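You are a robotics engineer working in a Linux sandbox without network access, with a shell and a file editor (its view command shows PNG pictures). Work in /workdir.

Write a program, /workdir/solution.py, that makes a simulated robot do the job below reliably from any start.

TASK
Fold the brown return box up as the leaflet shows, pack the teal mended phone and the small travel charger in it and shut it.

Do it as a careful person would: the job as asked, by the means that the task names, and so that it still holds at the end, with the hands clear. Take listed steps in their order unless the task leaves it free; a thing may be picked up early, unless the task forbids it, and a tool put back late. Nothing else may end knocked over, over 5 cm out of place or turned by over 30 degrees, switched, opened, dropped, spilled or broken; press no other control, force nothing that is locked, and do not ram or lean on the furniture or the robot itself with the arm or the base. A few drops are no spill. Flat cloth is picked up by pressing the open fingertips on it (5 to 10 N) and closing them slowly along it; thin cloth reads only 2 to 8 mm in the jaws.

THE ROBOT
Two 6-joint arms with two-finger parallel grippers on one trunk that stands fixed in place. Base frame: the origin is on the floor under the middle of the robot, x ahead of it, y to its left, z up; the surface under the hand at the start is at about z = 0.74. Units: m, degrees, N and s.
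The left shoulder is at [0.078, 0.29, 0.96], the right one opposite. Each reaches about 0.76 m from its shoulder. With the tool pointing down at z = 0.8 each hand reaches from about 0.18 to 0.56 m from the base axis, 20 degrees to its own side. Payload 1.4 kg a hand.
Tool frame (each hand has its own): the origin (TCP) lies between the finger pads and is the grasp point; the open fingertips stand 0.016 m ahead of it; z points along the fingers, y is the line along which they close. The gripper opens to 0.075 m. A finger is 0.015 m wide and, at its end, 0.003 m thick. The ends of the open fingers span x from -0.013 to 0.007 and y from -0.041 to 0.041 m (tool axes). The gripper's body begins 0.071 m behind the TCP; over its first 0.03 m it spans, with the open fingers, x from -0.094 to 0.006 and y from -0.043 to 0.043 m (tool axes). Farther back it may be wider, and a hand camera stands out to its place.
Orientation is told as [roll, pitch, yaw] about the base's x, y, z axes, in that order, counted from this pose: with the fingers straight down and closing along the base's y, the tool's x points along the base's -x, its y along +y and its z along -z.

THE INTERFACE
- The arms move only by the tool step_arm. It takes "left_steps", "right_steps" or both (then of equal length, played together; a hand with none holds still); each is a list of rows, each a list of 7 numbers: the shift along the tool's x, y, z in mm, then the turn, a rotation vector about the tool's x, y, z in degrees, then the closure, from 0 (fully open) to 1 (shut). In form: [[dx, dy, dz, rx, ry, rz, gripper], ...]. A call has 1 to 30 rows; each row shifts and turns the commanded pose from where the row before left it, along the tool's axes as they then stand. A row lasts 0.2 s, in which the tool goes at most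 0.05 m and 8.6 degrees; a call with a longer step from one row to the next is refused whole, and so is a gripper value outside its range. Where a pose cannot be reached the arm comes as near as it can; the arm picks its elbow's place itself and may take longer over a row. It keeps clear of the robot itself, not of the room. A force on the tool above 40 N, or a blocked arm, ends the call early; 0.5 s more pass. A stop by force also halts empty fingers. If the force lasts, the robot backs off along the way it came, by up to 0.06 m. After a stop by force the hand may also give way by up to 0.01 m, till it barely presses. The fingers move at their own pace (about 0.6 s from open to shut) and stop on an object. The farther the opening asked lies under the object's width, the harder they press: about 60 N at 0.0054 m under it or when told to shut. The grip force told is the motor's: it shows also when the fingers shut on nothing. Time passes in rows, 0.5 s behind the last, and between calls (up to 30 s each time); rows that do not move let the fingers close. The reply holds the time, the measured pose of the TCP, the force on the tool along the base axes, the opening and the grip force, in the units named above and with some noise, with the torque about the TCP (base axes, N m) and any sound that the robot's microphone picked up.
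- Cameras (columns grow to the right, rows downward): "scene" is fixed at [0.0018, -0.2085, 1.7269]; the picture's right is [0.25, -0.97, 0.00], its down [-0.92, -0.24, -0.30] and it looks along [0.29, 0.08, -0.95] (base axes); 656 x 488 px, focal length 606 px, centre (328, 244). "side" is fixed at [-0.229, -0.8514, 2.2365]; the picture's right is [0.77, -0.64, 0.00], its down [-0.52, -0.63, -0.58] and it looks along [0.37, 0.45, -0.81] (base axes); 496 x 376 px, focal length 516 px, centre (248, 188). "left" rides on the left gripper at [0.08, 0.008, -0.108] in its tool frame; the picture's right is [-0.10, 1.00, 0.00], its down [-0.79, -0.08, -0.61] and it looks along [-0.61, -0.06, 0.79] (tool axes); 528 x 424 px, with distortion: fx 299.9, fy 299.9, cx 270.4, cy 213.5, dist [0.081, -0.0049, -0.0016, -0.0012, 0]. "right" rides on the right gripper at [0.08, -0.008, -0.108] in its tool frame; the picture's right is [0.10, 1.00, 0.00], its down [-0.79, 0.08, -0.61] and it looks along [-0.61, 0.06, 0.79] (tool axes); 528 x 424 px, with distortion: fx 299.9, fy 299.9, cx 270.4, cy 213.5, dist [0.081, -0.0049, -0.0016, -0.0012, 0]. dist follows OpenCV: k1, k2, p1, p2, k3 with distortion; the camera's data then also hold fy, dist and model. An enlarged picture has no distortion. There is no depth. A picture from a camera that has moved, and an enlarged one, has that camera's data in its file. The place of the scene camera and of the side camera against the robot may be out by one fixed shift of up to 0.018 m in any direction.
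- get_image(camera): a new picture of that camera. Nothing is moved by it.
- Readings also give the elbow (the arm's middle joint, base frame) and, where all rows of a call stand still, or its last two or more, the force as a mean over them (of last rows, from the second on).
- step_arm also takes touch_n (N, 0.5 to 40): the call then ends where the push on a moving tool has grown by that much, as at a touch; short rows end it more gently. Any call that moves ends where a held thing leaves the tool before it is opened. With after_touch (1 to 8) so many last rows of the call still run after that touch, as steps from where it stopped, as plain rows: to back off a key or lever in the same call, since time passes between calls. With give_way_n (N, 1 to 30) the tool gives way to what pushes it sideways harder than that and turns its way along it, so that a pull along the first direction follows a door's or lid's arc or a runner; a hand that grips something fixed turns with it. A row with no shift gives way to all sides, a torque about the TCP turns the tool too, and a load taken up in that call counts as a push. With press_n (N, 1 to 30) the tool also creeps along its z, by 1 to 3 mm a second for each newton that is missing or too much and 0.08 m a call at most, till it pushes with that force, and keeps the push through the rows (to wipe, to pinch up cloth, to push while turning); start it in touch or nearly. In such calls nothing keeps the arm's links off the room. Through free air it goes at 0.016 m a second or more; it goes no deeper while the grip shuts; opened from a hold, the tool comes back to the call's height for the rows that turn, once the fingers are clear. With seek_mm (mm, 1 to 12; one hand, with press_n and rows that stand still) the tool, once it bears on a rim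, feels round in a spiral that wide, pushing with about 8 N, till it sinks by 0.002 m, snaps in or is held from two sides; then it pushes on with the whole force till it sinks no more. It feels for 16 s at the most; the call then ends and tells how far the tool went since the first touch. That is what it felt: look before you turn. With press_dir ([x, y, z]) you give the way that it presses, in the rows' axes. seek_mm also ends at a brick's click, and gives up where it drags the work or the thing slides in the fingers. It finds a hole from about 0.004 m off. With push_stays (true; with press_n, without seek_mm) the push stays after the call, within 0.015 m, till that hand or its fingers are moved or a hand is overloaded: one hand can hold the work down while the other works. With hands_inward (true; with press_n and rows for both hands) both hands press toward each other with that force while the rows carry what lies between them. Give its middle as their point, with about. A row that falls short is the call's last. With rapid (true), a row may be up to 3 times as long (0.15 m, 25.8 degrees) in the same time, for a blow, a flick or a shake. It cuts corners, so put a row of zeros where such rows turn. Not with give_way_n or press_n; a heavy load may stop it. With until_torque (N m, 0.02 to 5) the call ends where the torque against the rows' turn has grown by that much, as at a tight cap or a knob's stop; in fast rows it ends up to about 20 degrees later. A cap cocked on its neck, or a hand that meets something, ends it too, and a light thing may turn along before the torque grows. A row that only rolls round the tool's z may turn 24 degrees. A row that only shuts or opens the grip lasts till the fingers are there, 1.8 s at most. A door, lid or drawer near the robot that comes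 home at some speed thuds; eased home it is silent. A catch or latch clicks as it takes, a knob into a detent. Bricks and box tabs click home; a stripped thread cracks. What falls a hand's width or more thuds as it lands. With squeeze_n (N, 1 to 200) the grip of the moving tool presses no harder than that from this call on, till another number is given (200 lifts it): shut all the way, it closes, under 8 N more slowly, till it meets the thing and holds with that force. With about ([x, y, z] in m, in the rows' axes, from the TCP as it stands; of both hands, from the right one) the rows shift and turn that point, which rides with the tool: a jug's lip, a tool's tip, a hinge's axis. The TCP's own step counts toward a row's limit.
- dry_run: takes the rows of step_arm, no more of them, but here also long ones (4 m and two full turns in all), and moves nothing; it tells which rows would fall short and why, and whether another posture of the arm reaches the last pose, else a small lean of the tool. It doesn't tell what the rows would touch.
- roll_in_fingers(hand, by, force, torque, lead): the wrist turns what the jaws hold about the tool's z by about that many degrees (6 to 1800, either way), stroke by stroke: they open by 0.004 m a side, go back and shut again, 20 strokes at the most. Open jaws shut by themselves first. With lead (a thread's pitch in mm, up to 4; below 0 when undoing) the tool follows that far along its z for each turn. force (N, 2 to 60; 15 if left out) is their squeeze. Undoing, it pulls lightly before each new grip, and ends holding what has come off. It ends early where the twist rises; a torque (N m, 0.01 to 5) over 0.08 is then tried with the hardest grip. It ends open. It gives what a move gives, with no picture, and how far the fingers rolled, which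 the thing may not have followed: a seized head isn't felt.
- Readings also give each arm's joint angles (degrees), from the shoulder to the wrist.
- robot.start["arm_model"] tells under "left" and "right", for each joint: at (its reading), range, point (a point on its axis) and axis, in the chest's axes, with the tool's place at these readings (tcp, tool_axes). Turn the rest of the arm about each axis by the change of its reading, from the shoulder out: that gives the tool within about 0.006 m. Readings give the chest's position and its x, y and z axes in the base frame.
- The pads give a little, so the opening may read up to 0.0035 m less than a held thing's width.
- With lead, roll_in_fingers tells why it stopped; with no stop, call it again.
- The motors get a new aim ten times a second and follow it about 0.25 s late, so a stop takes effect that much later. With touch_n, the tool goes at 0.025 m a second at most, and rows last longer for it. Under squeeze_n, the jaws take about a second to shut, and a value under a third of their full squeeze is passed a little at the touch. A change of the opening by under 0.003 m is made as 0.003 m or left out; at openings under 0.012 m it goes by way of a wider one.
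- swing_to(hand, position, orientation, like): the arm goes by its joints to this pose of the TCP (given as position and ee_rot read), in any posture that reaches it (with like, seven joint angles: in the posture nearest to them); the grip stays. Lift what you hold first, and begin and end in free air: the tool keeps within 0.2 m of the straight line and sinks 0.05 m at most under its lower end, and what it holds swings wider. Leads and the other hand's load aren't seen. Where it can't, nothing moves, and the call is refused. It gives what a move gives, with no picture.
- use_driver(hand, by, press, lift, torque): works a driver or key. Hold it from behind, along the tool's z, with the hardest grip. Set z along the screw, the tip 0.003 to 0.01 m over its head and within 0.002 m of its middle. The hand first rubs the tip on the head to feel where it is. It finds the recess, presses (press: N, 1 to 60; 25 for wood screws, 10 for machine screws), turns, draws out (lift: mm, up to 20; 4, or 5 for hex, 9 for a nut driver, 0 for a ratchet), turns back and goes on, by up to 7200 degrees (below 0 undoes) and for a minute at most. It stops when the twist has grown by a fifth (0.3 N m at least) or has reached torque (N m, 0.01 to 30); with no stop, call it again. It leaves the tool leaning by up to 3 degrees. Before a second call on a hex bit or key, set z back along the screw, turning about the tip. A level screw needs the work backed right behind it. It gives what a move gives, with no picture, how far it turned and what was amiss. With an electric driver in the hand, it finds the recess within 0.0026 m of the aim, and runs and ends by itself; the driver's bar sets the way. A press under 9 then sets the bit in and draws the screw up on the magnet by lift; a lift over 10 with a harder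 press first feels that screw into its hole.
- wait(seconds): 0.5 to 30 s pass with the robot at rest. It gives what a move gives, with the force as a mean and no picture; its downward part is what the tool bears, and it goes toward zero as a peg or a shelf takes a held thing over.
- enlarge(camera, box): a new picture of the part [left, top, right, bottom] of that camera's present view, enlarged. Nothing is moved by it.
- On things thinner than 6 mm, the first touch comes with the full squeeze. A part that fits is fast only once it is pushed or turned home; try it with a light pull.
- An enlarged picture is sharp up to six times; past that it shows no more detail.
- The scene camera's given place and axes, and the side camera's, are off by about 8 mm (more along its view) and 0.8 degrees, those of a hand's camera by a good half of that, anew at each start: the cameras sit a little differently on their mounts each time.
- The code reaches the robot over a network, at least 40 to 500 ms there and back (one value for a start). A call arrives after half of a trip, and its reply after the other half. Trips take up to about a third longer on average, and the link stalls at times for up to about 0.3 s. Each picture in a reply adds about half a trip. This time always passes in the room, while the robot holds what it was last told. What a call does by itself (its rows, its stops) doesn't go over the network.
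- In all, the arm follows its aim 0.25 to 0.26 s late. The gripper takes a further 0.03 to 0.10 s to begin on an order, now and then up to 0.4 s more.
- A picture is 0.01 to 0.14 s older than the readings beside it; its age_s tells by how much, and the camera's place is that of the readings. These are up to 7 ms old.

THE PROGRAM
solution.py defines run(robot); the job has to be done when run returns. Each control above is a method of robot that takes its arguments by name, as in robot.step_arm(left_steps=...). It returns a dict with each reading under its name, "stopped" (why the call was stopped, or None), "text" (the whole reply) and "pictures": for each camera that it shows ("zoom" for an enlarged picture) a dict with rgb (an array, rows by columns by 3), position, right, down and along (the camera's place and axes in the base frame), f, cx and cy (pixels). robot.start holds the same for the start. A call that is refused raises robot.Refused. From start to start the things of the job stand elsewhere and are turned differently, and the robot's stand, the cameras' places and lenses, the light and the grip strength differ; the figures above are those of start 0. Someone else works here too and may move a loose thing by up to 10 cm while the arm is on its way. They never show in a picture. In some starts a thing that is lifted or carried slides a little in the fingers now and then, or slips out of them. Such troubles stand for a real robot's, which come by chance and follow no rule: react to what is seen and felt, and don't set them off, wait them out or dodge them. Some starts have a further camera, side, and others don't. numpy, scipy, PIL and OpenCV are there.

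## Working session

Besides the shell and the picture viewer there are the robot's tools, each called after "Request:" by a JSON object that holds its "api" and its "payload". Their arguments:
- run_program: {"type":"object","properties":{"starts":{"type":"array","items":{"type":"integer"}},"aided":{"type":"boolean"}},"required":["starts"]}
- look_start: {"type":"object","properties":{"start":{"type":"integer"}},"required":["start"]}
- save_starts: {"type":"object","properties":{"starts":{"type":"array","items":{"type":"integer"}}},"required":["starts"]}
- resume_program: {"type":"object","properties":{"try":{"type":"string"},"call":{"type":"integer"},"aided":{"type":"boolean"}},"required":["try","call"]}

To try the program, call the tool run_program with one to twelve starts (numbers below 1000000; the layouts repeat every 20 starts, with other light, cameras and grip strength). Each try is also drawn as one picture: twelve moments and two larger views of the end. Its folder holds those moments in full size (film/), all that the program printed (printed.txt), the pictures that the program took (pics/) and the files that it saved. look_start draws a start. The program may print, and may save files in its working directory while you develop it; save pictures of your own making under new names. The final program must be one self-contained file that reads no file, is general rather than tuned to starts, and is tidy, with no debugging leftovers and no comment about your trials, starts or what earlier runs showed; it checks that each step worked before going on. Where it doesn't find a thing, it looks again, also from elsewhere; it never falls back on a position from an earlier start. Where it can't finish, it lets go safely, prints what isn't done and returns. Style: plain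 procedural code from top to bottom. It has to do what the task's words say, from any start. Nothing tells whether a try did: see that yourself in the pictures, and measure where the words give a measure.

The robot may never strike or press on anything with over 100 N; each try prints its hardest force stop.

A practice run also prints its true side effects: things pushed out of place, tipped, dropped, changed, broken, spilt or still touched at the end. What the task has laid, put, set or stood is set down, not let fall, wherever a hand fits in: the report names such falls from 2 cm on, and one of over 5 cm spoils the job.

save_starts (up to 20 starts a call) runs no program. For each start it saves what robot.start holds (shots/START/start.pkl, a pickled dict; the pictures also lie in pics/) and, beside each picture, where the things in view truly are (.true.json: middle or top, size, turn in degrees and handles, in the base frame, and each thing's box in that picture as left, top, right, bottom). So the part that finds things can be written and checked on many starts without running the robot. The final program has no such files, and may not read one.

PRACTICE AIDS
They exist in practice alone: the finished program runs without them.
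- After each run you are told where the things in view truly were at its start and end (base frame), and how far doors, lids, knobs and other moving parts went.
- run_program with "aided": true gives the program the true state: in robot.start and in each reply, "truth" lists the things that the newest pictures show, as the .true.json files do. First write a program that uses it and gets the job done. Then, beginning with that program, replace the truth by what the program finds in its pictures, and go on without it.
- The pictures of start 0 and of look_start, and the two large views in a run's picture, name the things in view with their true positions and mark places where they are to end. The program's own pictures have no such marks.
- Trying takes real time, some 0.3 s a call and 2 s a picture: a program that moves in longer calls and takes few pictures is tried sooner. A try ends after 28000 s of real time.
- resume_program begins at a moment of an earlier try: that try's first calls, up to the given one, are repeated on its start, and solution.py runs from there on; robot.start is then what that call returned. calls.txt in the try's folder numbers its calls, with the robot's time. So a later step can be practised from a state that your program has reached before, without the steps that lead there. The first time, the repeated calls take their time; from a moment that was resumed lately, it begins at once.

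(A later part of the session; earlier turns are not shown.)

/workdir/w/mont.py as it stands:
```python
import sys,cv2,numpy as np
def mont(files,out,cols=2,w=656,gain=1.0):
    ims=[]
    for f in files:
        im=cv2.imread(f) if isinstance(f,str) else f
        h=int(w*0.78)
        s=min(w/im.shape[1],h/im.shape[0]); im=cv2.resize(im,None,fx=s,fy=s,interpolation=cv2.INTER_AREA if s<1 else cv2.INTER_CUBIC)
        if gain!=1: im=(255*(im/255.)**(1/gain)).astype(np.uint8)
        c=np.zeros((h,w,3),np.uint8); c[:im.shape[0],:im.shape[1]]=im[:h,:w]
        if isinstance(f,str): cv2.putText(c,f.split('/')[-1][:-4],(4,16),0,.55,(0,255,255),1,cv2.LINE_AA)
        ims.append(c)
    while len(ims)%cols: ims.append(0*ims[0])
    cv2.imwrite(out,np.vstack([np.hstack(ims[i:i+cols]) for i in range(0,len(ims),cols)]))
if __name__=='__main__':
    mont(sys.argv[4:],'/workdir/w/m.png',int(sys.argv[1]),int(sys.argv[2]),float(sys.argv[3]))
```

Request:
{"api": "run_program", "payload": {"starts": [1067,1078,1068,1060,1050,1051,1052,1053,1054,1055,1056,1057]}}

```text
start 1067: the program ran to its end; ended at 1300 s after 896 calls; force stops 0; side effects: none; picture: runs/186_start1067/film.png
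truly, at the start (base frame, m): brown return box middle [0.507, 0.18, 0.747], turned 7.0 degrees; teal mended phone middle [0.541, -0.161, 0.754], turned 64.0 degrees; brown return box inside top [0.507, 0.182, 0.749], turned 7.0 degrees; small travel charger middle [0.411, -0.082, 0.757], turned 56.0 degrees; brown return box left side middle [0.407, 0.168, 0.747], turned to -0.0 degrees (shut 90.0, open 0.0); brown return box left back ear middle [0.397, 0.247, 0.747], turned to 0.0 degrees (shut 90.0, open 0.0); brown return box left front ear middle [0.418, 0.086, 0.747], turned to -0.0 degrees (shut 90.0, open 0.0); brown return box left lid wing middle [0.397, 0.327, 0.747], turned to 0.0 degrees (shut 90.0, open 0.0); brown return box back wall middle [0.497, 0.261, 0.747], turned to 0.0 degrees (shut 90.0, open 0.0); brown return box front wall middle [0.518, 0.1, 0.747], turned to 0.0 degrees (shut 90.0, open 0.0); brown return box wall top middle [0.52, 0.077, 0.747], turned to 0.0 degrees (shut 90.0, open 0.0); brown return box lid middle [0.488, 0.336, 0.747], turned to -0.0 degrees (shut 90.0, open 0.0); brown return box inner wall middle [0.523, 0.055, 0.747], turned to 0.0 degrees (shut 90.0, open 0.0); brown return box lid flap middle [0.479, 0.407, 0.747], turned to -0.0 degrees (shut 90.0, open 0.0); brown return box right side middle [0.608, 0.193, 0.747], turned to 0.0 degrees (shut 90.0, open 0.0); brown return box right back ear middle [0.597, 0.273, 0.747], turned to 0.0 degrees (shut 90.0, open 0.0)
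truly, at the end (base frame, m): brown return box middle [0.411, 0.125, 0.747], turned -5.0 degrees; teal mended phone middle [0.412, 0.148, 0.757], turned -5.0 degrees; brown return box inside top [0.412, 0.126, 0.749], turned -5.0 degrees; small travel charger middle [0.417, 0.101, 0.76], turned -4.0 degrees; brown return box left back ear middle [0.357, 0.188, 0.767], turned to 89.5 degrees (shut 90.0, open 0.0); brown return box back wall middle [0.417, 0.187, 0.767], turned to 86.9 degrees (shut 90.0, open 0.0); brown return box left lid wing middle [0.336, 0.136, 0.771], turned to 94.1 degrees (shut 90.0, open 0.0); brown return box left side middle [0.33, 0.132, 0.767], turned to 89.7 degrees (shut 90.0, open 0.0); brown return box lid middle [0.412, 0.132, 0.785], turned to 94.6 degrees (shut 90.0, open 0.0); brown return box right back ear middle [0.475, 0.178, 0.766], turned to 89.8 degrees (shut 90.0, open 0.0)
truly, parts that move: brown return box left side turns from 90 (shut) to 0 (open) degrees: -0 at the start, -0 to 136 on the way, 89.7 at the end; brown return box left back ear turns from 90 (shut) to 0 (open) degrees: 0 at the start, -3 to 166.6 on the way, 89.5 at the end; brown return box left front ear turns from 90 (shut) to 0 (open) degrees: -0 at the start, -3.1 to 152.6 on the way, 89.5 at the end; brown return box left lid wing turns from 90 (shut) to 0 (open) degrees: 0 at the start, 0 to 172 on the way, 94.1 at the end; brown return box back wall turns from 90 (shut) to 0 (open) degrees: 0 at the start, -0.9 to 90.7 on the way, 86.9 at the end; brown return box front wall turns from 90 (shut) to 0 (open) degrees: 0 at the start, -1.2 to 91.7 on the way, 89.3 at the end; brown return box wall top turns from 90 (shut) to 0 (open) degrees: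 0 at the start, -0.2 to 98.4 on the way, 79.6 at the end; brown return box lid turns from 90 (shut) to 0 (open) degrees: -0 at the start, -0.7 to 94.7 on the way, 94.6 at the end
Could not pack the phone this time: the phone is not where it was
The box is folded, packed and shut.

start 1078: the program ran to its end; ended at 1275 s after 913 calls; force stops 0; side effects: none; picture: runs/186_start1078/film.png
truly, at the start (base frame, m): brown return box middle [0.426, 0.084, 0.747], turned -26.0 degrees; teal mended phone middle [0.462, -0.308, 0.754], turned -12.0 degrees; brown return box inside top [0.426, 0.086, 0.749], turned -26.0 degrees; small travel charger middle [0.44, -0.213, 0.757], turned -26.0 degrees; brown return box left side middle [0.335, 0.128, 0.747], turned to 0.0 degrees (shut 90.0, open 0.0); brown return box left front ear middle [0.299, 0.054, 0.747], turned to 0.0 degrees (shut 90.0, open 0.0); brown return box front wall middle [0.39, 0.011, 0.747], turned to -0.0 degrees (shut 90.0, open 0.0); brown return box wall top middle [0.38, -0.01, 0.747], turned to -0.0 degrees (shut 90.0, open 0.0); brown return box left back ear middle [0.37, 0.2, 0.747], turned to 0.0 degrees (shut 90.0, open 0.0); brown return box inner wall middle [0.37, -0.03, 0.747], turned to 0.0 degrees (shut 90.0, open 0.0); brown return box back wall middle [0.461, 0.157, 0.747], turned to 0.0 degrees (shut 90.0, open 0.0); black work board middle [0.547, -0.167, 0.743], turned -85.0 degrees; brown return box left lid wing middle [0.413, 0.267, 0.747], turned to 0.0 degrees (shut 90.0, open 0.0); brown return box right side middle [0.517, 0.04, 0.747], turned to -0.0 degrees (shut 90.0, open 0.0); brown return box right front ear middle [0.48, -0.034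, 0.747], turned to -0.0 degrees (shut 90.0, open 0.0); brown return box lid middle [0.494, 0.226, 0.747], turned to -0.0 degrees (shut 90.0, open 0.0)
truly, at the end (base frame, m): brown return box middle [0.347, 0.098, 0.747], turned -8.0 degrees; teal mended phone middle [0.348, 0.124, 0.757], turned -8.0 degrees; brown return box inside top [0.348, 0.1, 0.749], turned -8.0 degrees; small travel charger middle [0.351, 0.073, 0.76], turned -8.0 degrees; brown return box left back ear middle [0.297, 0.164, 0.767], turned to 89.7 degrees (shut 90.0, open 0.0); brown return box back wall middle [0.356, 0.16, 0.767], turned to 87.0 degrees (shut 90.0, open 0.0); brown return box left lid wing middle [0.273, 0.113, 0.771], turned to 94.3 degrees (shut 90.0, open 0.0); brown return box left side middle [0.267, 0.109, 0.767], turned to 89.7 degrees (shut 90.0, open 0.0); brown return box lid middle [0.348, 0.105, 0.785], turned to 94.7 degrees (shut 90.0, open 0.0); brown return box right back ear middle [0.414, 0.148, 0.767], turned to 89.6 degrees (shut 90.0, open 0.0)
truly, parts that move: brown return box left side turns from 90 (shut) to 0 (open) degrees: 0 at the start, -1.1 to 136.9 on the way, 89.7 at the end; brown return box left front ear turns from 90 (shut) to 0 (open) degrees: 0 at the start, -5.4 to 149.6 on the way, 89.5 at the end; brown return box front wall turns from 90 (shut) to 0 (open) degrees: -0 at the start, -1.3 to 91.7 on the way, 89.3 at the end; brown return box wall top turns from 90 (shut) to 0 (open) degrees: -0 at the start, -0.2 to 98.3 on the way, 80.2 at the end; brown return box left back ear turns from 90 (shut) to 0 (open) degrees: 0 at the start, -5.4 to 171.9 on the way, 89.7 at the end; brown return box inner wall turns from 90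 (shut) to 0 (open) degrees: 0 at the start, 0 to 108.3 on the way, 98.6 at the end; brown return box back wall turns from 90 (shut) to 0 (open) degrees: 0 at the start, -1.4 to 90.8 on the way, 87 at the end; brown return box left lid wing turns from 90 (shut) to 0 (open) degrees: 0 at the start, 0 to 172 on the way, 94.3 at the end
The box is folded, packed and shut.

start 1068: the program ran to its end; ended at 1271 s after 911 calls; force stops 0; side effects: none; picture: runs/186_start1068/film.png
truly, at the start (base frame, m): brown return box middle [0.536, 0.14, 0.747], turned 144.0 degrees; teal mended phone middle [0.603, -0.223, 0.754], turned 87.0 degrees; brown return box inside top [0.535, 0.139, 0.749], turned 144.0 degrees; small travel charger middle [0.392, -0.221, 0.757], turned -114.0 degrees; brown return box right front ear middle [0.502, 0.266, 0.747], turned to -0.0 degrees (shut 90.0, open 0.0); brown return box right side middle [0.454, 0.2, 0.747], turned to 0.0 degrees (shut 90.0, open 0.0); brown return box right back ear middle [0.407, 0.134, 0.747], turned to 0.0 degrees (shut 90.0, open 0.0)
truly, at the end (base frame, m): brown return box middle [0.373, 0.124, 0.747], turned -7.0 degrees; teal mended phone middle [0.377, 0.148, 0.757], turned -7.0 degrees; brown return box inside top [0.374, 0.125, 0.749], turned -7.0 degrees; brown return box left back ear middle [0.322, 0.189, 0.767], turned to 89.3 degrees (shut 90.0, open 0.0); brown return box back wall middle [0.381, 0.186, 0.767], turned to 87.0 degrees (shut 90.0, open 0.0); brown return box left lid wing middle [0.299, 0.138, 0.77], turned to 94.4 degrees (shut 90.0, open 0.0); brown return box left side middle [0.292, 0.133, 0.767], turned to 89.7 degrees (shut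 90.0, open 0.0); brown return box lid middle [0.374, 0.131, 0.784], turned to 95.4 degrees (shut 90.0, open 0.0); brown return box right back ear middle [0.439, 0.174, 0.767], turned to 89.5 degrees (shut 90.0, open 0.0); brown return box left front ear middle [0.309, 0.072, 0.767], turned to 89.5 degrees (shut 90.0, open 0.0)
truly, parts that move: brown return box right front ear turns from 90 (shut) to 0 (open) degrees: -0 at the start, -8.1 to 150.2 on the way, 89.5 at the end; brown return box right side turns from 90 (shut) to 0 (open) degrees: 0 at the start, -2.3 to 138.2 on the way, 90.5 at the end; brown return box right back ear turns from 90 (shut) to 0 (open) degrees: 0 at the start, -8.1 to 167.3 on the way, 89.5 at the end; brown return box back wall turns from 90 (shut) to 0 (open) degrees: -0 at the start, -1.3 to 90.7 on the way, 87 at the end; brown return box right lid wing turns from 90 (shut) to 0 (open) degrees: 0 at the start, 0 to 165.1 on the way, 91 at the end; brown return box lid turns from 90 (shut) to 0 (open) degrees: -0 at the start, -1.1 to 95.4 on the way, 95.4 at the end; brown return box front wall turns from 90 (shut) to 0 (open) degrees: -0 at the start, -1.1 to 91.7 on the way, 89.4 at the end; brown return box wall top turns from 90 (shut) to 0 (open) degrees: -0 at the start, -0.2 to 98.2 on the way, 78.9 at the end
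Could not lay the blank by the board's edge this time: something is in the way of the left hand
The box is folded, packed and shut.

start 1060: the program ran to its end; ended at 1293 s after 889 calls; force stops 0; side effects: none; picture: runs/186_start1060/film.png
truly, at the start (base frame, m): brown return box middle [0.461, 0.104, 0.747], turned 41.0 degrees; teal mended phone middle [0.468, -0.189, 0.754], turned 89.0 degrees; brown return box inside top [0.46, 0.105, 0.749], turned 41.0 degrees; small travel charger middle [0.251, -0.179, 0.757], turned -36.0 degrees; brown return box left back ear middle [0.332, 0.099, 0.747], turned to 0.0 degrees (shut 90.0, open 0.0); brown return box left lid wing middle [0.287, 0.165, 0.747], turned to 0.0 degrees (shut 90.0, open 0.0); brown return box left side middle [0.384, 0.037, 0.747], turned to -0.0 degrees (shut 90.0, open 0.0); brown return box back wall middle [0.408, 0.165, 0.747], turned to -0.0 degrees (shut 90.0, open 0.0); brown return box lid middle [0.358, 0.223, 0.747], turned to -0.0 degrees (shut 90.0, open 0.0); brown return box lid flap middle [0.311, 0.277, 0.747], turned to -0.0 degrees (shut 90.0, open 0.0); brown return box left front ear middle [0.438, -0.025, 0.747], turned to -0.0 degrees (shut 90.0, open 0.0); brown return box front wall middle [0.514, 0.042, 0.747], turned to -0.0 degrees (shut 90.0, open 0.0); brown return box right back ear middle [0.484, 0.23, 0.747], turned to 0.0 degrees (shut 90.0, open 0.0); brown return box right lid wing middle [0.425, 0.284, 0.747], turned to 0.0 degrees (shut 90.0, open 0.0); brown return box wall top middle [0.529, 0.025, 0.747], turned to 0.0 degrees (shut 90.0, open 0.0); brown return box right side middle [0.537, 0.17, 0.747], turned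 to 0.0 degrees (shut 90.0, open 0.0)
truly, at the end (base frame, m): brown return box middle [0.351, 0.112, 0.747], turned -7.0 degrees; teal mended phone middle [0.354, 0.136, 0.757], turned -6.0 degrees; brown return box inside top [0.351, 0.114, 0.749], turned -7.0 degrees; small travel charger middle [0.354, 0.086, 0.76], turned -7.0 degrees; brown return box left back ear middle [0.299, 0.178, 0.767], turned to 89.3 degrees (shut 90.0, open 0.0); brown return box back wall middle [0.359, 0.174, 0.767], turned to 86.9 degrees (shut 90.0, open 0.0); brown return box left lid wing middle [0.276, 0.127, 0.77], turned to 94.7 degrees (shut 90.0, open 0.0); brown return box left side middle [0.27, 0.123, 0.767], turned to 89.7 degrees (shut 90.0, open 0.0); brown return box right back ear middle [0.417, 0.163, 0.767], turned to 89.3 degrees (shut 90.0, open 0.0); brown return box lid middle [0.352, 0.119, 0.785], turned to 94.9 degrees (shut 90.0, open 0.0); leaflet middle [0.617, -0.301, 0.879], turned -93.0 degrees
truly, parts that move: brown return box left back ear turns from 90 (shut) to 0 (open) degrees: 0 at the start, -3.7 to 168.8 on the way, 89.3 at the end; brown return box left lid wing turns from 90 (shut) to 0 (open) degrees: 0 at the start, 0 to 172 on the way, 94.7 at the end; brown return box left side turns from 90 (shut) to 0 (open) degrees: -0 at the start, -0 to 136.4 on the way, 89.7 at the end; brown return box back wall turns from 90 (shut) to 0 (open) degrees: -0 at the start, -1.5 to 90.8 on the way, 86.9 at the end; brown return box lid turns from 90 (shut) to 0 (open) degrees: -0 at the start, -0.6 to 94.9 on the way, 94.9 at the end; brown return box lid flap turns from 90 (shut) to 0 (open) degrees: -0 at the start, -1.1 to 115.1 on the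 way, 84.5 at the end; brown return box left front ear turns from 90 (shut) to 0 (open) degrees: -0 at the start, -3.7 to 147.4 on the way, 89.5 at the end; brown return box front wall turns from 90 (shut) to 0 (open) degrees: -0 at the start, -0.7 to 91.7 on the way, 89.3 at the end
The box is folded, packed and shut.

start 1050: the program ran to its end; ended at 1319 s after 872 calls; force stops 0; side effects: none; picture: runs/186_start1050/film.png
truly, at the start (base frame, m): brown return box middle [0.372, 0.291, 0.747], turned -90.0 degrees; teal mended phone middle [0.463, -0.084, 0.754], turned -86.0 degrees; brown return box inside top [0.373, 0.291, 0.749], turned -90.0 degrees; small travel charger middle [0.351, -0.008, 0.757], turned 76.0 degrees; brown return box wall top middle [0.268, 0.291, 0.747], turned to 0.0 degrees (shut 90.0, open 0.0); brown return box front wall middle [0.29, 0.291, 0.747], turned to -0.0 degrees (shut 90.0, open 0.0); brown return box inner wall middle [0.245, 0.291, 0.747], turned to 0.0 degrees (shut 90.0, open 0.0); brown return box right front ear middle [0.29, 0.19, 0.747], turned to -0.0 degrees (shut 90.0, open 0.0); brown return box left front ear middle [0.289, 0.392, 0.747], turned to -0.0 degrees (shut 90.0, open 0.0); brown return box right side middle [0.372, 0.19, 0.747], turned to 0.0 degrees (shut 90.0, open 0.0); brown return box left side middle [0.372, 0.392, 0.747], turned to -0.0 degrees (shut 90.0, open 0.0); brown return box back wall middle [0.453, 0.291, 0.747], turned to 0.0 degrees (shut 90.0, open 0.0); brown return box right back ear middle [0.453, 0.19, 0.747], turned to 0.0 degrees (shut 90.0, open 0.0); brown return box left back ear middle [0.452, 0.392, 0.747], turned to 0.0 degrees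 (shut 90.0, open 0.0); brown return box lid middle [0.529, 0.291, 0.747], turned to 0.0 degrees (shut 90.0, open 0.0); brown return box right lid wing middle [0.532, 0.2, 0.747], turned to 0.0 degrees (shut 90.0, open 0.0)
truly, at the end (base frame, m): brown return box middle [0.341, 0.149, 0.747], turned -6.0 degrees; teal mended phone middle [0.348, 0.172, 0.757], turned 174.0 degrees; brown return box inside top [0.341, 0.151, 0.749], turned -6.0 degrees; small travel charger middle [0.347, 0.123, 0.76], turned -4.0 degrees; brown return box left back ear middle [0.288, 0.214, 0.767], turned to 89.3 degrees (shut 90.0, open 0.0); brown return box back wall middle [0.348, 0.212, 0.767], turned to 86.9 degrees (shut 90.0, open 0.0); brown return box left lid wing middle [0.266, 0.163, 0.771], turned to 95.8 degrees (shut 90.0, open 0.0); brown return box left side middle [0.26, 0.158, 0.767], turned to 89.7 degrees (shut 90.0, open 0.0); brown return box lid middle [0.341, 0.156, 0.785], turned to 94.8 degrees (shut 90.0, open 0.0); brown return box right back ear middle [0.406, 0.201, 0.767], turned to 89.7 degrees (shut 90.0, open 0.0); brown return box left front ear middle [0.277, 0.098, 0.767], turned to 89.5 degrees (shut 90.0, open 0.0); brown return box right lid wing middle [0.417, 0.146, 0.77], turned to 92.5 degrees (shut 90.0, open 0.0); brown return box wall top middle [0.334, 0.091, 0.787], turned to 79.1 degrees (shut 90.0, open 0.0); brown return box lid flap middle [0.335, 0.1, 0.768], turned to 84.6 degrees (shut 90.0, open 0.0); brown return box right side middle [0.422, 0.141, 0.767], turned to 89.7 degrees (shut 90.0, open 0.0); brown return box inner wall middle [0.335, 0.095, 0.769], turned to 99.7 degrees (shut 90.0, open 0.0)
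truly, parts that move: brown return box wall top turns from 90 (shut) to 0 (open) degrees: 0 at the start, -0.2 to 98.2 on the way, 79.1 at the end; brown return box front wall turns from 90 (shut) to 0 (open) degrees: -0 at the start, -1.1 to 91.7 on the way, 89.3 at the end; brown return box inner wall turns from 90 (shut) to 0 (open) degrees: 0 at the start, 0 to 109.1 on the way, 99.7 at the end; brown return box right front ear turns from 90 (shut) to 0 (open) degrees: -0 at the start, -7.1 to 151 on the way, 89.5 at the end; brown return box left front ear turns from 90 (shut) to 0 (open) degrees: -0 at the start, -0 to 153.5 on the way, 89.5 at the end; brown return box right side turns from 90 (shut) to 0 (open) degrees: 0 at the start, 0 to 138 on the way, 89.7 at the end; brown return box left side turns from 90 (shut) to 0 (open) degrees: -0 at the start, -0.5 to 122.9 on the way, 89.7 at the end; brown return box back wall turns from 90 (shut) to 0 (open) degrees: 0 at the start, -0.2 to 90.9 on the way, 86.9 at the end
The box is folded, packed and shut.

start 1051: the program ran to its end; ended at 1281 s after 895 calls; force stops 0; side effects: none; picture: runs/186_start1051/film.png
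truly, at the start (base frame, m): brown return box middle [0.503, 0.169, 0.747], turned -93.0 degrees; teal mended phone middle [0.51, -0.158, 0.754], turned 116.0 degrees; brown return box inside top [0.504, 0.169, 0.749], turned -93.0 degrees; small travel charger middle [0.405, -0.106, 0.757], turned 83.0 degrees; brown return box left front ear middle [0.426, 0.274, 0.747], turned to -0.0 degrees (shut 90.0, open 0.0); brown return box inner wall middle [0.376, 0.176, 0.747], turned to 0.0 degrees (shut 90.0, open 0.0); brown return box left side middle [0.509, 0.27, 0.747], turned to 0.0 degrees (shut 90.0, open 0.0); brown return box wall top middle [0.399, 0.175, 0.747], turned to 0.0 degrees (shut 90.0, open 0.0); brown return box front wall middle [0.421, 0.173, 0.747], turned to -0.0 degrees (shut 90.0, open 0.0)
truly, at the end (base frame, m): brown return box middle [0.373, 0.125, 0.747], turned -7.0 degrees; teal mended phone middle [0.373, 0.147, 0.757], turned 173.0 degrees; brown return box inside top [0.373, 0.127, 0.749], turned -7.0 degrees; small travel charger middle [0.376, 0.098, 0.76], turned -8.0 degrees; brown return box left back ear middle [0.321, 0.19, 0.767], turned to 89.8 degrees (shut 90.0, open 0.0); brown return box back wall middle [0.38, 0.187, 0.767], turned to 87.0 degrees (shut 90.0, open 0.0); brown return box left lid wing middle [0.298, 0.14, 0.77], turned to 93.9 degrees (shut 90.0, open 0.0); brown return box left side middle [0.292, 0.135, 0.767], turned to 89.7 degrees (shut 90.0, open 0.0); brown return box lid middle [0.374, 0.132, 0.785], turned to 94.8 degrees (shut 90.0, open 0.0); brown return box right back ear middle [0.439, 0.175, 0.767], turned to 90.2 degrees (shut 90.0, open 0.0); brown return box left front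 ear middle [0.308, 0.074, 0.767], turned to 89.5 degrees (shut 90.0, open 0.0)
truly, parts that move: brown return box left front ear turns from 90 (shut) to 0 (open) degrees: -0 at the start, -0.3 to 151 on the way, 89.5 at the end; brown return box inner wall turns from 90 (shut) to 0 (open) degrees: 0 at the start, 0 to 109.1 on the way, 99 at the end; brown return box left side turns from 90 (shut) to 0 (open) degrees: 0 at the start, -3.7 to 134.2 on the way, 89.7 at the end; brown return box wall top turns from 90 (shut) to 0 (open) degrees: 0 at the start, -0.2 to 98.3 on the way, 79.8 at the end; brown return box front wall turns from 90 (shut) to 0 (open) degrees: -0 at the start, -1.2 to 91.7 on the way, 89.3 at the end; brown return box right front ear turns from 90 (shut) to 0 (open) degrees: -0 at the start, -8.7 to 151.9 on the way, 89.5 at the end; brown return box right side turns from 90 (shut) to 0 (open) degrees: 0 at the start, 0 to 138.9 on the way, 89.7 at the end; brown return box back wall turns from 90 (shut) to 0 (open) degrees: -0 at the start, -0.7 to 90.9 on the way, 87 at the end
Could not shut the lid this time: a hand could not get to its place
The box is folded, packed and shut.

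start 1052: the program ran to its end; ended at 1306 s after 874 calls; force stops 0; side effects: none; picture: runs/186_start1052/film.png
truly, at the start (base frame, m): brown return box middle [0.494, 0.263, 0.747], turned -73.0 degrees; teal mended phone middle [0.45, -0.063, 0.754], turned -55.0 degrees; brown return box inside top [0.496, 0.263, 0.749], turned -73.0 degrees; small travel charger middle [0.311, -0.119, 0.757], turned -175.0 degrees; brown return box inner wall middle [0.373, 0.226, 0.747], turned to 0.0 degrees (shut 90.0, open 0.0); brown return box wall top middle [0.395, 0.232, 0.747], turned to 0.0 degrees (shut 90.0, open 0.0); brown return box left front ear middle [0.386, 0.335, 0.747], turned to 0.0 degrees (shut 90.0, open 0.0); brown return box front wall middle [0.417, 0.239, 0.747], turned to -0.0 degrees (shut 90.0, open 0.0); brown return box left side middle [0.465, 0.359, 0.747], turned to -0.0 degrees (shut 90.0, open 0.0); brown return box right front ear middle [0.445, 0.142, 0.747], turned to -0.0 degrees (shut 90.0, open 0.0); brown return box right side middle [0.524, 0.166, 0.747], turned to 0.0 degrees (shut 90.0, open 0.0); brown return box left back ear middle [0.542, 0.382, 0.747], turned to 0.0 degrees (shut 90.0, open 0.0); brown return box back wall middle [0.572, 0.286, 0.747], turned to -0.0 degrees (shut 90.0, open 0.0); brown return box right back ear middle [0.601, 0.189, 0.747], turned to 0.0 degrees (shut 90.0, open 0.0); black work board middle [0.509, 0.0, 0.743], turned -90.0 degrees; brown return box left lid wing middle [0.621, 0.396, 0.747], turned to 0.0 degrees (shut 90.0, open 0.0)
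truly, at the end (base frame, m): brown return box middle [0.337, 0.136, 0.747], turned -6.0 degrees; teal mended phone middle [0.344, 0.158, 0.757], turned 173.0 degrees; brown return box inside top [0.337, 0.138, 0.749], turned -6.0 degrees; small travel charger middle [0.327, 0.109, 0.76], turned 174.0 degrees; brown return box left back ear middle [0.284, 0.2, 0.767], turned to 89.3 degrees (shut 90.0, open 0.0); brown return box back wall middle [0.343, 0.199, 0.767], turned to 86.9 degrees (shut 90.0, open 0.0); brown return box left lid wing middle [0.261, 0.149, 0.77], turned to 93.1 degrees (shut 90.0, open 0.0); brown return box left side middle [0.256, 0.144, 0.767], turned to 89.7 degrees (shut 90.0, open 0.0); brown return box lid middle [0.337, 0.143, 0.785], turned to 94.8 degrees (shut 90.0, open 0.0); brown return box right back ear middle [0.402, 0.188, 0.767], turned to 89.3 degrees (shut 90.0, open 0.0); brown return box left front ear middle [0.274, 0.084, 0.767], turned to 89.5 degrees (shut 90.0, open 0.0); brown return box right lid wing middle [0.413, 0.134, 0.77], turned to 93.3 degrees (shut 90.0, open 0.0); brown return box wall top middle [0.331, 0.078, 0.787], turned to 81.1 degrees (shut 90.0, open 0.0); brown return box right side middle [0.418, 0.128, 0.767], turned to 89.7 degrees (shut 90.0, open 0.0); brown return box lid flap middle [0.332, 0.086, 0.768], turned to 84.6 degrees (shut 90.0, open 0.0); brown return box inner wall middle [0.331, 0.082, 0.768], turned to 97.7 degrees (shut 90.0, open 0.0)
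truly, parts that move: brown return box inner wall turns from 90 (shut) to 0 (open) degrees: 0 at the start, 0 to 109.1 on the way, 97.7 at the end; brown return box wall top turns from 90 (shut) to 0 (open) degrees: 0 at the start, -0.2 to 98.8 on the way, 81.1 at the end; brown return box left front ear turns from 90 (shut) to 0 (open) degrees: 0 at the start, 0 to 152.1 on the way, 89.5 at the end; brown return box front wall turns from 90 (shut) to 0 (open) degrees: -0 at the start, -1.2 to 91.6 on the way, 89.3 at the end; brown return box left side turns from 90 (shut) to 0 (open) degrees: -0 at the start, -3.7 to 122.2 on the way, 89.7 at the end; brown return box right front ear turns from 90 (shut) to 0 (open) degrees: -0 at the start, -0.4 to 151.1 on the way, 89.5 at the end; brown return box right side turns from 90 (shut) to 0 (open) degrees: 0 at the start, 0 to 133.9 on the way, 89.7 at the end; brown return box left back ear turns from 90 (shut) to 0 (open) degrees: 0 at the start, 0 to 166.6 on the way, 89.3 at the end
The box is folded, packed and shut.

start 1053: the program ran to its end; ended at 1592 s after 887 calls; force stops 0; side effects: none; picture: runs/186_start1053/film.png
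truly, at the start (base frame, m): brown return box middle [0.463, 0.085, 0.747], turned 119.0 degrees; teal mended phone middle [0.235, -0.242, 0.754], turned -90.0 degrees; brown return box inside top [0.462, 0.084, 0.749], turned 119.0 degrees; small travel charger middle [0.317, -0.254, 0.757], turned -95.0 degrees; black work board middle [0.457, -0.154, 0.743], turned -89.0 degrees; brown return box left lid wing middle [0.369, -0.073, 0.747], turned to 0.0 degrees (shut 90.0, open 0.0); brown return box left back ear middle [0.443, -0.042, 0.747], turned to 0.0 degrees (shut 90.0, open 0.0); brown return box lid flap middle [0.264, -0.027, 0.747], turned to 0.0 degrees (shut 90.0, open 0.0); leaflet middle [0.619, -0.296, 0.879], turned -89.0 degrees; brown return box lid middle [0.326, 0.008, 0.747], turned to 0.0 degrees (shut 90.0, open 0.0); brown return box left side middle [0.513, -0.003, 0.747], turned to 0.0 degrees (shut 90.0, open 0.0); brown return box back wall middle [0.392, 0.045, 0.747], turned to -0.0 degrees (shut 90.0, open 0.0); brown return box right lid wing middle [0.279, 0.086, 0.747], turned to 0.0 degrees (shut 90.0, open 0.0); brown return box right side middle [0.413, 0.173, 0.747], turned to 0.0 degrees (shut 90.0, open 0.0); brown return box right front ear middle [0.485, 0.214, 0.747], turned to -0.0 degrees (shut 90.0, open 0.0); brown return box right back ear middle [0.343, 0.133, 0.747], turned to 0.0 degrees (shut 90.0, open 0.0)
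truly, at the end (base frame, m): brown return box middle [0.346, 0.116, 0.747], turned -8.0 degrees; teal mended phone middle [0.349, 0.139, 0.757], turned 173.0 degrees; brown return box inside top [0.346, 0.118, 0.749], turned -8.0 degrees; small travel charger middle [0.349, 0.09, 0.76], turned -7.0 degrees; brown return box left back ear middle [0.295, 0.182, 0.767], turned to 90.5 degrees (shut 90.0, open 0.0); brown return box back wall middle [0.355, 0.178, 0.767], turned to 87.0 degrees (shut 90.0, open 0.0); brown return box left lid wing middle [0.272, 0.131, 0.771], turned to 96.2 degrees (shut 90.0, open 0.0); brown return box left side middle [0.265, 0.127, 0.767], turned to 89.7 degrees (shut 90.0, open 0.0); brown return box lid middle [0.347, 0.123, 0.785], turned to 94.2 degrees (shut 90.0, open 0.0); brown return box right back ear middle [0.413, 0.166, 0.767], turned to 90.3 degrees (shut 90.0, open 0.0); brown return box left front ear middle [0.281, 0.066, 0.767], turned to 89.5 degrees (shut 90.0, open 0.0)
truly, parts that move: brown return box left lid wing turns from 90 (shut) to 0 (open) degrees: 0 at the start, 0 to 172 on the way, 96.2 at the end; brown return box left back ear turns from 90 (shut) to 0 (open) degrees: 0 at the start, -4.4 to 169.9 on the way, 90.5 at the end; brown return box lid flap turns from 90 (shut) to 0 (open) degrees: 0 at the start, -1.4 to 115.3 on the way, 85.2 at the end; brown return box lid turns from 90 (shut) to 0 (open) degrees: 0 at the start, -0.5 to 94.2 on the way, 94.2 at the end; brown return box left side turns from 90 (shut) to 0 (open) degrees: 0 at the start, 0 to 136.7 on the way, 89.7 at the end; brown return box back wall turns from 90 (shut) to 0 (open) degrees: -0 at the start, -1.1 to 90.9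 on the way, 87 at the end; brown return box right lid wing turns from 90 (shut) to 0 (open) degrees: 0 at the start, 0 to 172 on the way, 99.2 at the end; brown return box right side turns from 90 (shut) to 0 (open) degrees: 0 at the start, -1.2 to 138.3 on the way, 89.6 at the end
Could not pack the phone this time: a hand could not get to its place
The box is folded, packed and shut.

start 1054: the program ran to its end; ended at 1204 s after 849 calls; force stops 0; side effects: none; picture: runs/186_start1054/film.png
truly, at the start (base frame, m): brown return box middle [0.516, 0.102, 0.747], turned 113.0 degrees; teal mended phone middle [0.485, -0.292, 0.754], turned -117.0 degrees; brown return box inside top [0.515, 0.102, 0.749], turned 113.0 degrees; small travel charger middle [0.33, -0.169, 0.757], turned 27.0 degrees; brown return box right back ear middle [0.403, 0.164, 0.747], turned to 0.0 degrees (shut 90.0, open 0.0); brown return box right side middle [0.477, 0.196, 0.747], turned to 0.0 degrees (shut 90.0, open 0.0); brown return box right lid wing middle [0.334, 0.125, 0.747], turned to 0.0 degrees (shut 90.0, open 0.0); brown return box right front ear middle [0.553, 0.227, 0.747], turned to -0.0 degrees (shut 90.0, open 0.0)
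truly, at the end (base frame, m): brown return box middle [0.363, 0.113, 0.747], turned -7.0 degrees; teal mended phone middle [0.366, 0.138, 0.757], turned 174.0 degrees; brown return box inside top [0.363, 0.115, 0.749], turned -7.0 degrees; small travel charger middle [0.367, 0.089, 0.76], turned -7.0 degrees; brown return box left back ear middle [0.311, 0.178, 0.767], turned to 90.0 degrees (shut 90.0, open 0.0); brown return box back wall middle [0.371, 0.175, 0.767], turned to 87.0 degrees (shut 90.0, open 0.0); brown return box left lid wing middle [0.288, 0.127, 0.77], turned to 94.6 degrees (shut 90.0, open 0.0); brown return box left side middle [0.282, 0.123, 0.767], turned to 89.7 degrees (shut 90.0, open 0.0); brown return box lid middle [0.364, 0.12, 0.784], turned to 95.0 degrees (shut 90.0, open 0.0); brown return box right back ear middle [0.429, 0.164, 0.767], turned to 90.0 degrees (shut 90.0, open 0.0)
truly, parts that move: brown return box right back ear turns from 90 (shut) to 0 (open) degrees: 0 at the start, -5.5 to 168 on the way, 90 at the end; brown return box right side turns from 90 (shut) to 0 (open) degrees: 0 at the start, -2.6 to 137 on the way, 89.6 at the end; brown return box right lid wing turns from 90 (shut) to 0 (open) degrees: 0 at the start, 0 to 172 on the way, 95.4 at the end; brown return box right front ear turns from 90 (shut) to 0 (open) degrees: -0 at the start, -5.6 to 149.9 on the way, 89.5 at the end; brown return box back wall turns from 90 (shut) to 0 (open) degrees: -0 at the start, -1 to 90.9 on the way, 87 at the end; brown return box lid turns from 90 (shut) to 0 (open) degrees: 0 at the start, -0.5 to 95 on the way, 95 at the end; brown return box front wall turns from 90 (shut) to 0 (open) degrees: -0 at the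 start, -1.3 to 91.6 on the way, 89.3 at the end; brown return box left back ear turns from 90 (shut) to 0 (open) degrees: 0 at the start, -1 to 172 on the way, 90 at the end
The box is folded, packed and shut.

start 1055: the program ran to its end; ended at 1323 s after 890 calls; force stops 0; side effects: none; picture: runs/186_start1055/film.png
truly, at the start (base frame, m): brown return box middle [0.448, 0.102, 0.747], turned -93.0 degrees; teal mended phone middle [0.437, -0.17, 0.754], turned 100.0 degrees; brown return box inside top [0.45, 0.102, 0.749], turned -93.0 degrees; small travel charger middle [0.356, -0.198, 0.757], turned -155.0 degrees; brown return box inner wall middle [0.322, 0.108, 0.747], turned to 0.0 degrees (shut 90.0, open 0.0); brown return box wall top middle [0.344, 0.107, 0.747], turned to 0.0 degrees (shut 90.0, open 0.0); brown return box front wall middle [0.367, 0.106, 0.747], turned to -0.0 degrees (shut 90.0, open 0.0); brown return box right front ear middle [0.361, 0.005, 0.747], turned to -0.0 degrees (shut 90.0, open 0.0); brown return box left front ear middle [0.371, 0.207, 0.747], turned to -0.0 degrees (shut 90.0, open 0.0); brown return box right side middle [0.444, 0.001, 0.747], turned to 0.0 degrees (shut 90.0, open 0.0); brown return box left side middle [0.453, 0.203, 0.747], turned to -0.0 degrees (shut 90.0, open 0.0); brown return box back wall middle [0.529, 0.099, 0.747], turned to -0.0 degrees (shut 90.0, open 0.0); brown return box right back ear middle [0.524, -0.002, 0.747], turned to 0.0 degrees (shut 90.0, open 0.0); brown return box left back ear middle [0.533, 0.199, 0.747], turned to 0.0 degrees (shut 90.0, open 0.0); brown return box lid middle [0.605, 0.095, 0.747], turned to 0.0 degrees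 (shut 90.0, open 0.0); black work board middle [0.453, -0.149, 0.743], turned -90.0 degrees
truly, at the end (base frame, m): brown return box middle [0.348, 0.117, 0.747], turned -6.0 degrees; teal mended phone middle [0.351, 0.141, 0.757], turned -6.0 degrees; brown return box inside top [0.348, 0.119, 0.749], turned -6.0 degrees; small travel charger middle [0.337, 0.094, 0.76], turned 175.0 degrees; brown return box left back ear middle [0.295, 0.181, 0.767], turned to 90.9 degrees (shut 90.0, open 0.0); brown return box back wall middle [0.354, 0.18, 0.767], turned to 87.1 degrees (shut 90.0, open 0.0); brown return box left lid wing middle [0.273, 0.131, 0.771], turned to 95.0 degrees (shut 90.0, open 0.0); brown return box left side middle [0.267, 0.126, 0.767], turned to 89.7 degrees (shut 90.0, open 0.0); brown return box lid middle [0.348, 0.124, 0.785], turned to 94.5 degrees (shut 90.0, open 0.0); brown return box right back ear middle [0.413, 0.169, 0.767], turned to 90.8 degrees (shut 90.0, open 0.0); leaflet middle [0.612, -0.293, 0.879], turned -90.0 degrees
truly, parts that move: brown return box inner wall turns from 90 (shut) to 0 (open) degrees: 0 at the start, 0 to 108.9 on the way, 99.6 at the end; brown return box wall top turns from 90 (shut) to 0 (open) degrees: 0 at the start, -0.2 to 98.7 on the way, 79.2 at the end; brown return box front wall turns from 90 (shut) to 0 (open) degrees: -0 at the start, -1.4 to 91.7 on the way, 89.3 at the end; brown return box right front ear turns from 90 (shut) to 0 (open) degrees: -0 at the start, -3.9 to 154.3 on the way, 89.5 at the end; brown return box left front ear turns from 90 (shut) to 0 (open) degrees: -0 at the start, -0 to 153.1 on the way, 89.5 at the end; brown return box right side turns from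 90 (shut) to 0 (open) degrees: 0 at the start, 0 to 136.5 on the way, 89.7 at the end; brown return box left side turns from 90 (shut) to 0 (open) degrees: -0 at the start, -2.3 to 132 on the way, 89.7 at the end; brown return box back wall turns from 90 (shut) to 0 (open) degrees: -0 at the start, -1 to 90.9 on the way, 87.1 at the end
The box is folded, packed and shut.

start 1056: the program ran to its end; ended at 1499 s after 889 calls; force stops 0; side effects: none; picture: runs/186_start1056/film.png
truly, at the start (base frame, m): brown return box middle [0.427, 0.083, 0.747], turned -48.0 degrees; teal mended phone middle [0.303, -0.234, 0.754], turned 26.0 degrees; brown return box inside top [0.428, 0.084, 0.749], turned -48.0 degrees; small travel charger middle [0.311, -0.324, 0.757], turned 176.0 degrees; brown return box left front ear middle [0.298, 0.103, 0.747], turned to 0.0 degrees (shut 90.0, open 0.0); brown return box front wall middle [0.366, 0.029, 0.747], turned to -0.0 degrees (shut 90.0, open 0.0); brown return box left side middle [0.359, 0.158, 0.747], turned to 0.0 degrees (shut 90.0, open 0.0); brown return box wall top middle [0.349, 0.013, 0.747], turned to 0.0 degrees (shut 90.0, open 0.0); brown return box inner wall middle [0.332, -0.002, 0.747], turned to 0.0 degrees (shut 90.0, open 0.0); black work board middle [0.479, -0.204, 0.743], turned -91.0 degrees; brown return box right front ear middle [0.432, -0.048, 0.747], turned to -0.0 degrees (shut 90.0, open 0.0); brown return box left back ear middle [0.42, 0.212, 0.747], turned to 0.0 degrees (shut 90.0, open 0.0); brown return box back wall middle [0.487, 0.137, 0.747], turned to 0.0 degrees (shut 90.0, open 0.0); brown return box right side middle [0.494, 0.007, 0.747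], turned to -0.0 degrees (shut 90.0, open 0.0); brown return box left lid wing middle [0.485, 0.257, 0.747], turned to 0.0 degrees (shut 90.0, open 0.0); brown return box right back ear middle [0.554, 0.061, 0.747], turned to 0.0 degrees (shut 90.0, open 0.0)
truly, at the end (base frame, m): brown return box middle [0.342, 0.089, 0.747], turned -6.0 degrees; teal mended phone middle [0.345, 0.115, 0.757], turned -6.0 degrees; brown return box inside top [0.343, 0.091, 0.749], turned -6.0 degrees; small travel charger middle [0.334, 0.066, 0.76], turned 173.0 degrees; brown return box left back ear middle [0.29, 0.154, 0.767], turned to 89.8 degrees (shut 90.0, open 0.0); brown return box back wall middle [0.35, 0.151, 0.767], turned to 87.0 degrees (shut 90.0, open 0.0); brown return box left lid wing middle [0.268, 0.103, 0.77], turned to 95.9 degrees (shut 90.0, open 0.0); brown return box left side middle [0.261, 0.098, 0.767], turned to 89.7 degrees (shut 90.0, open 0.0); black work board middle [0.479, -0.203, 0.743], turned -91.0 degrees; brown return box right back ear middle [0.408, 0.14, 0.766], turned to 89.8 degrees (shut 90.0, open 0.0); brown return box lid middle [0.343, 0.096, 0.785], turned to 94.9 degrees (shut 90.0, open 0.0); leaflet middle [0.634, -0.352, 0.879], turned -91.0 degrees
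truly, parts that move: brown return box left front ear turns from 90 (shut) to 0 (open) degrees: 0 at the start, -1.4 to 150.2 on the way, 89.5 at the end; brown return box front wall turns from 90 (shut) to 0 (open) degrees: -0 at the start, -1.3 to 91.7 on the way, 89.3 at the end; brown return box left side turns from 90 (shut) to 0 (open) degrees: 0 at the start, -1.3 to 134.9 on the way, 89.7 at the end; brown return box wall top turns from 90 (shut) to 0 (open) degrees: 0 at the start, -0.2 to 98.2 on the way, 81.1 at the end; brown return box inner wall turns from 90 (shut) to 0 (open) degrees: 0 at the start, 0 to 109.1 on the way, 97.7 at the end; brown return box right front ear turns from 90 (shut) to 0 (open) degrees: -0 at the start, -5.2 to 153.8 on the way, 89.5 at the end; brown return box left back ear turns from 90 (shut) to 0 (open) degrees: 0 at the start, -1.4 to 168.2 on the way, 89.8 at the end; brown return box back wall turns from 90 (shut) to 0 (open) degrees: 0 at the start, -1.2 to 90.8 on the way, 87 at the end
Could not pack the charger this time: the charger is not where it was
The box is folded, packed and shut.

start 1057: the program ran to its end; ended at 1307 s after 922 calls; force stops 1, the hardest at 40 N; side effects: none; picture: runs/186_start1057/film.png
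truly, at the start (base frame, m): brown return box middle [0.465, 0.187, 0.747], turned -169.0 degrees; teal mended phone middle [0.519, -0.172, 0.754], turned 147.0 degrees; brown return box inside top [0.465, 0.185, 0.749], turned -169.0 degrees; small travel charger middle [0.391, -0.178, 0.757], turned 164.0 degrees; brown return box right front ear middle [0.35, 0.248, 0.747], turned to -0.0 degrees (shut 90.0, open 0.0); brown return box inner wall middle [0.441, 0.311, 0.747], turned to -0.0 degrees (shut 90.0, open 0.0); brown return box wall top middle [0.445, 0.289, 0.747], turned to -0.0 degrees (shut 90.0, open 0.0); brown return box front wall middle [0.45, 0.266, 0.747], turned to -0.0 degrees (shut 90.0, open 0.0); brown return box right side middle [0.366, 0.167, 0.747], turned to -0.0 degrees (shut 90.0, open 0.0); brown return box left front ear middle [0.548, 0.287, 0.747], turned to -0.0 degrees (shut 90.0, open 0.0)
truly, at the end (base frame, m): brown return box middle [0.354, 0.116, 0.747], turned -7.0 degrees; teal mended phone middle [0.354, 0.138, 0.757], turned 175.0 degrees; brown return box inside top [0.354, 0.118, 0.749], turned -7.0 degrees; brown return box left back ear middle [0.302, 0.181, 0.767], turned to 89.3 degrees (shut 90.0, open 0.0); brown return box back wall middle [0.361, 0.178, 0.767], turned to 86.9 degrees (shut 90.0, open 0.0); brown return box left lid wing middle [0.279, 0.13, 0.771], turned to 94.8 degrees (shut 90.0, open 0.0); brown return box left side middle [0.273, 0.126, 0.767], turned to 89.7 degrees (shut 90.0, open 0.0); brown return box lid middle [0.354, 0.123, 0.785], turned to 94.2 degrees (shut 90.0, open 0.0); brown return box right back ear middle [0.419, 0.167, 0.767], turned to 89.7 degrees (shut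 90.0, open 0.0)
truly, parts that move: brown return box right front ear turns from 90 (shut) to 0 (open) degrees: -0 at the start, -5.8 to 150.6 on the way, 89.5 at the end; brown return box inner wall turns from 90 (shut) to 0 (open) degrees: -0 at the start, -0 to 108.3 on the way, 98.4 at the end; brown return box wall top turns from 90 (shut) to 0 (open) degrees: -0 at the start, -0.2 to 98.1 on the way, 80.4 at the end; brown return box front wall turns from 90 (shut) to 0 (open) degrees: -0 at the start, -1.5 to 91.7 on the way, 89.3 at the end; brown return box right side turns from 90 (shut) to 0 (open) degrees: -0 at the start, -0 to 137.5 on the way, 89.7 at the end; brown return box left front ear turns from 90 (shut) to 0 (open) degrees: -0 at the start, -0.3 to 154.1 on the way, 89.5 at the end; brown return box right back ear turns from 90 (shut) to 0 (open) degrees: 0 at the start, -5.7 to 169.2 on the way, 89.7 at the end; brown return box back wall turns from 90 (shut) to 0 (open) degrees: -0 at the start, -1.5 to 90.9 on the way, 86.9 at the end
Could not pack the phone this time: stopped in row 6 (right hand): the held thing left the tool; the commanded pose is now the measured one
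The box is folded, packed and shut.
```

```bash
cd /workdir; cmp solution.py w/final_186.py && echo same; fs=""; for s in 1068 1057 1051; do d=runs/186_start$s/pics; l=$(ls $d | grep 'zoom.png' | sort -n | tail -2); for f in $l; do fs="$fs $d/$f"; done; done; echo $fs; python3 w/mont.py 3 500 0.7 $fs; grep -n "#" solution.py | grep -v "# ----" | cut -c1-190; grep -n -i "trial\b\|debug\|start [0-9]\|earlier run\|truth\|/workdir" solution.py | head; head -24 solution.py
```

```text
same
runs/186_start1068/pics/922_zoom.png runs/186_start1068/pics/970_zoom.png runs/186_start1057/pics/934_zoom.png runs/186_start1057/pics/982_zoom.png runs/186_start1051/pics/906_zoom.png runs/186_start1051/pics/954_zoom.png
13:BOARD_Z = 0.746          # the top of the work board; the calibration ties both arms to this plane
14:CARD = 0.0028            # thickness of the card
16:S = {}                   # all that the program has learnt so far
111:TCP = np.array([0.044, 0, 0.1663])                       # from the wrist's middle, tool axes
112:TIP = frame(p=(0, 0, 0.016))                             # the fingertips, from the TCP
116:STIFFNESS = np.array([80, 80, 80, 10, 10, 10.0])         # N m / rad
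117:FRICTION = np.array([0.31, 0.3, 0.5, 0.51, 0.58, 0.6]) * DEG             # how far a joint trails its aim,
118:FRICTION_BY_LOAD = np.array([0, 0.083, 0.043, 0.32, 0.75, 0]) * DEG      # and how much farther for each N m of weight
119:WEIGHTS = np.array([14.7, 9.8, 4.9, 8.8])                # N, at the elbow, the wrist's two joints and the hand
502:BODY = [corners((-80, 75), (-130, 130), (1480,)), corners((-90, 170), (-450, 450), (860,))]     # the robot's head and shelf
730:APEX = np.array([0.005, 0.0406, -0.0003])      # outer corner of an open fingertip on the camera's side
731:# Per arm: joint zeros, shift and tilt of its foot, shift and turn of its camera on the mount.
811:# Each panel's parent, the middle of its crease (mm) and the way in which it lies from there.
931:    brown = min(np.percentile(warm[~picture["hidden"]], 97), grey + 0.27)      # card in the shade looks browner than the rest
1200:    if peak > 160:      # what is laid flat is also pressed home
1306:# Views of the blank for a hand camera: the hand's pitch, roll and turn (degrees), and the distance.
1989:SIZES = {"phone": np.array([0.112, 0.046, 0.017]), "charger": np.array([0.045, 0.032, 0.023])}     # the charger without its prongs
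1990:BERTHS = {"phone": 0.025, "charger": -0.022}       # where each lies in the box, toward the lid from its middle
1991:BITES = {"phone": 0.004, "charger": 0.012}           # how high above their undersides the fingertips take them
2132:    if abs(plan[1][2, 1]) > 0.03:       # askew, the lower finger has to stay on the board, or the other rides over the thing
988:                        trial = {**state, name: state[name] + sense * step * {"x": 1, "y": 1, "yaw": 0.5}.get(name, 2)}
989:                        score = merit(trial)
990:                        if score <= best or name in CREASES and not 0 <= trial[name] < 125:
992:                        state, best = trial, score
"""Fold the return box as the leaflet shows, pack the phone and the charger in it, and shut it."""
import itertools
import re

import cv2
import numpy as np
from scipy.optimize import least_squares, minimize
from scipy.spatial.transform import Rotation

HANDS = ("left", "right")
DEG = np.pi / 180
UP = np.array([0.0, 0.0, 1.0])
BOARD_Z = 0.746          # the top of the work board; the calibration ties both arms to this plane
CARD = 0.0028            # thickness of the card

S = {}                   # all that the program has learnt so far


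class GiveUp(Exception):
    """One try at a step has failed."""


class Unfinished(Exception):
    """The job cannot be finished."""
```

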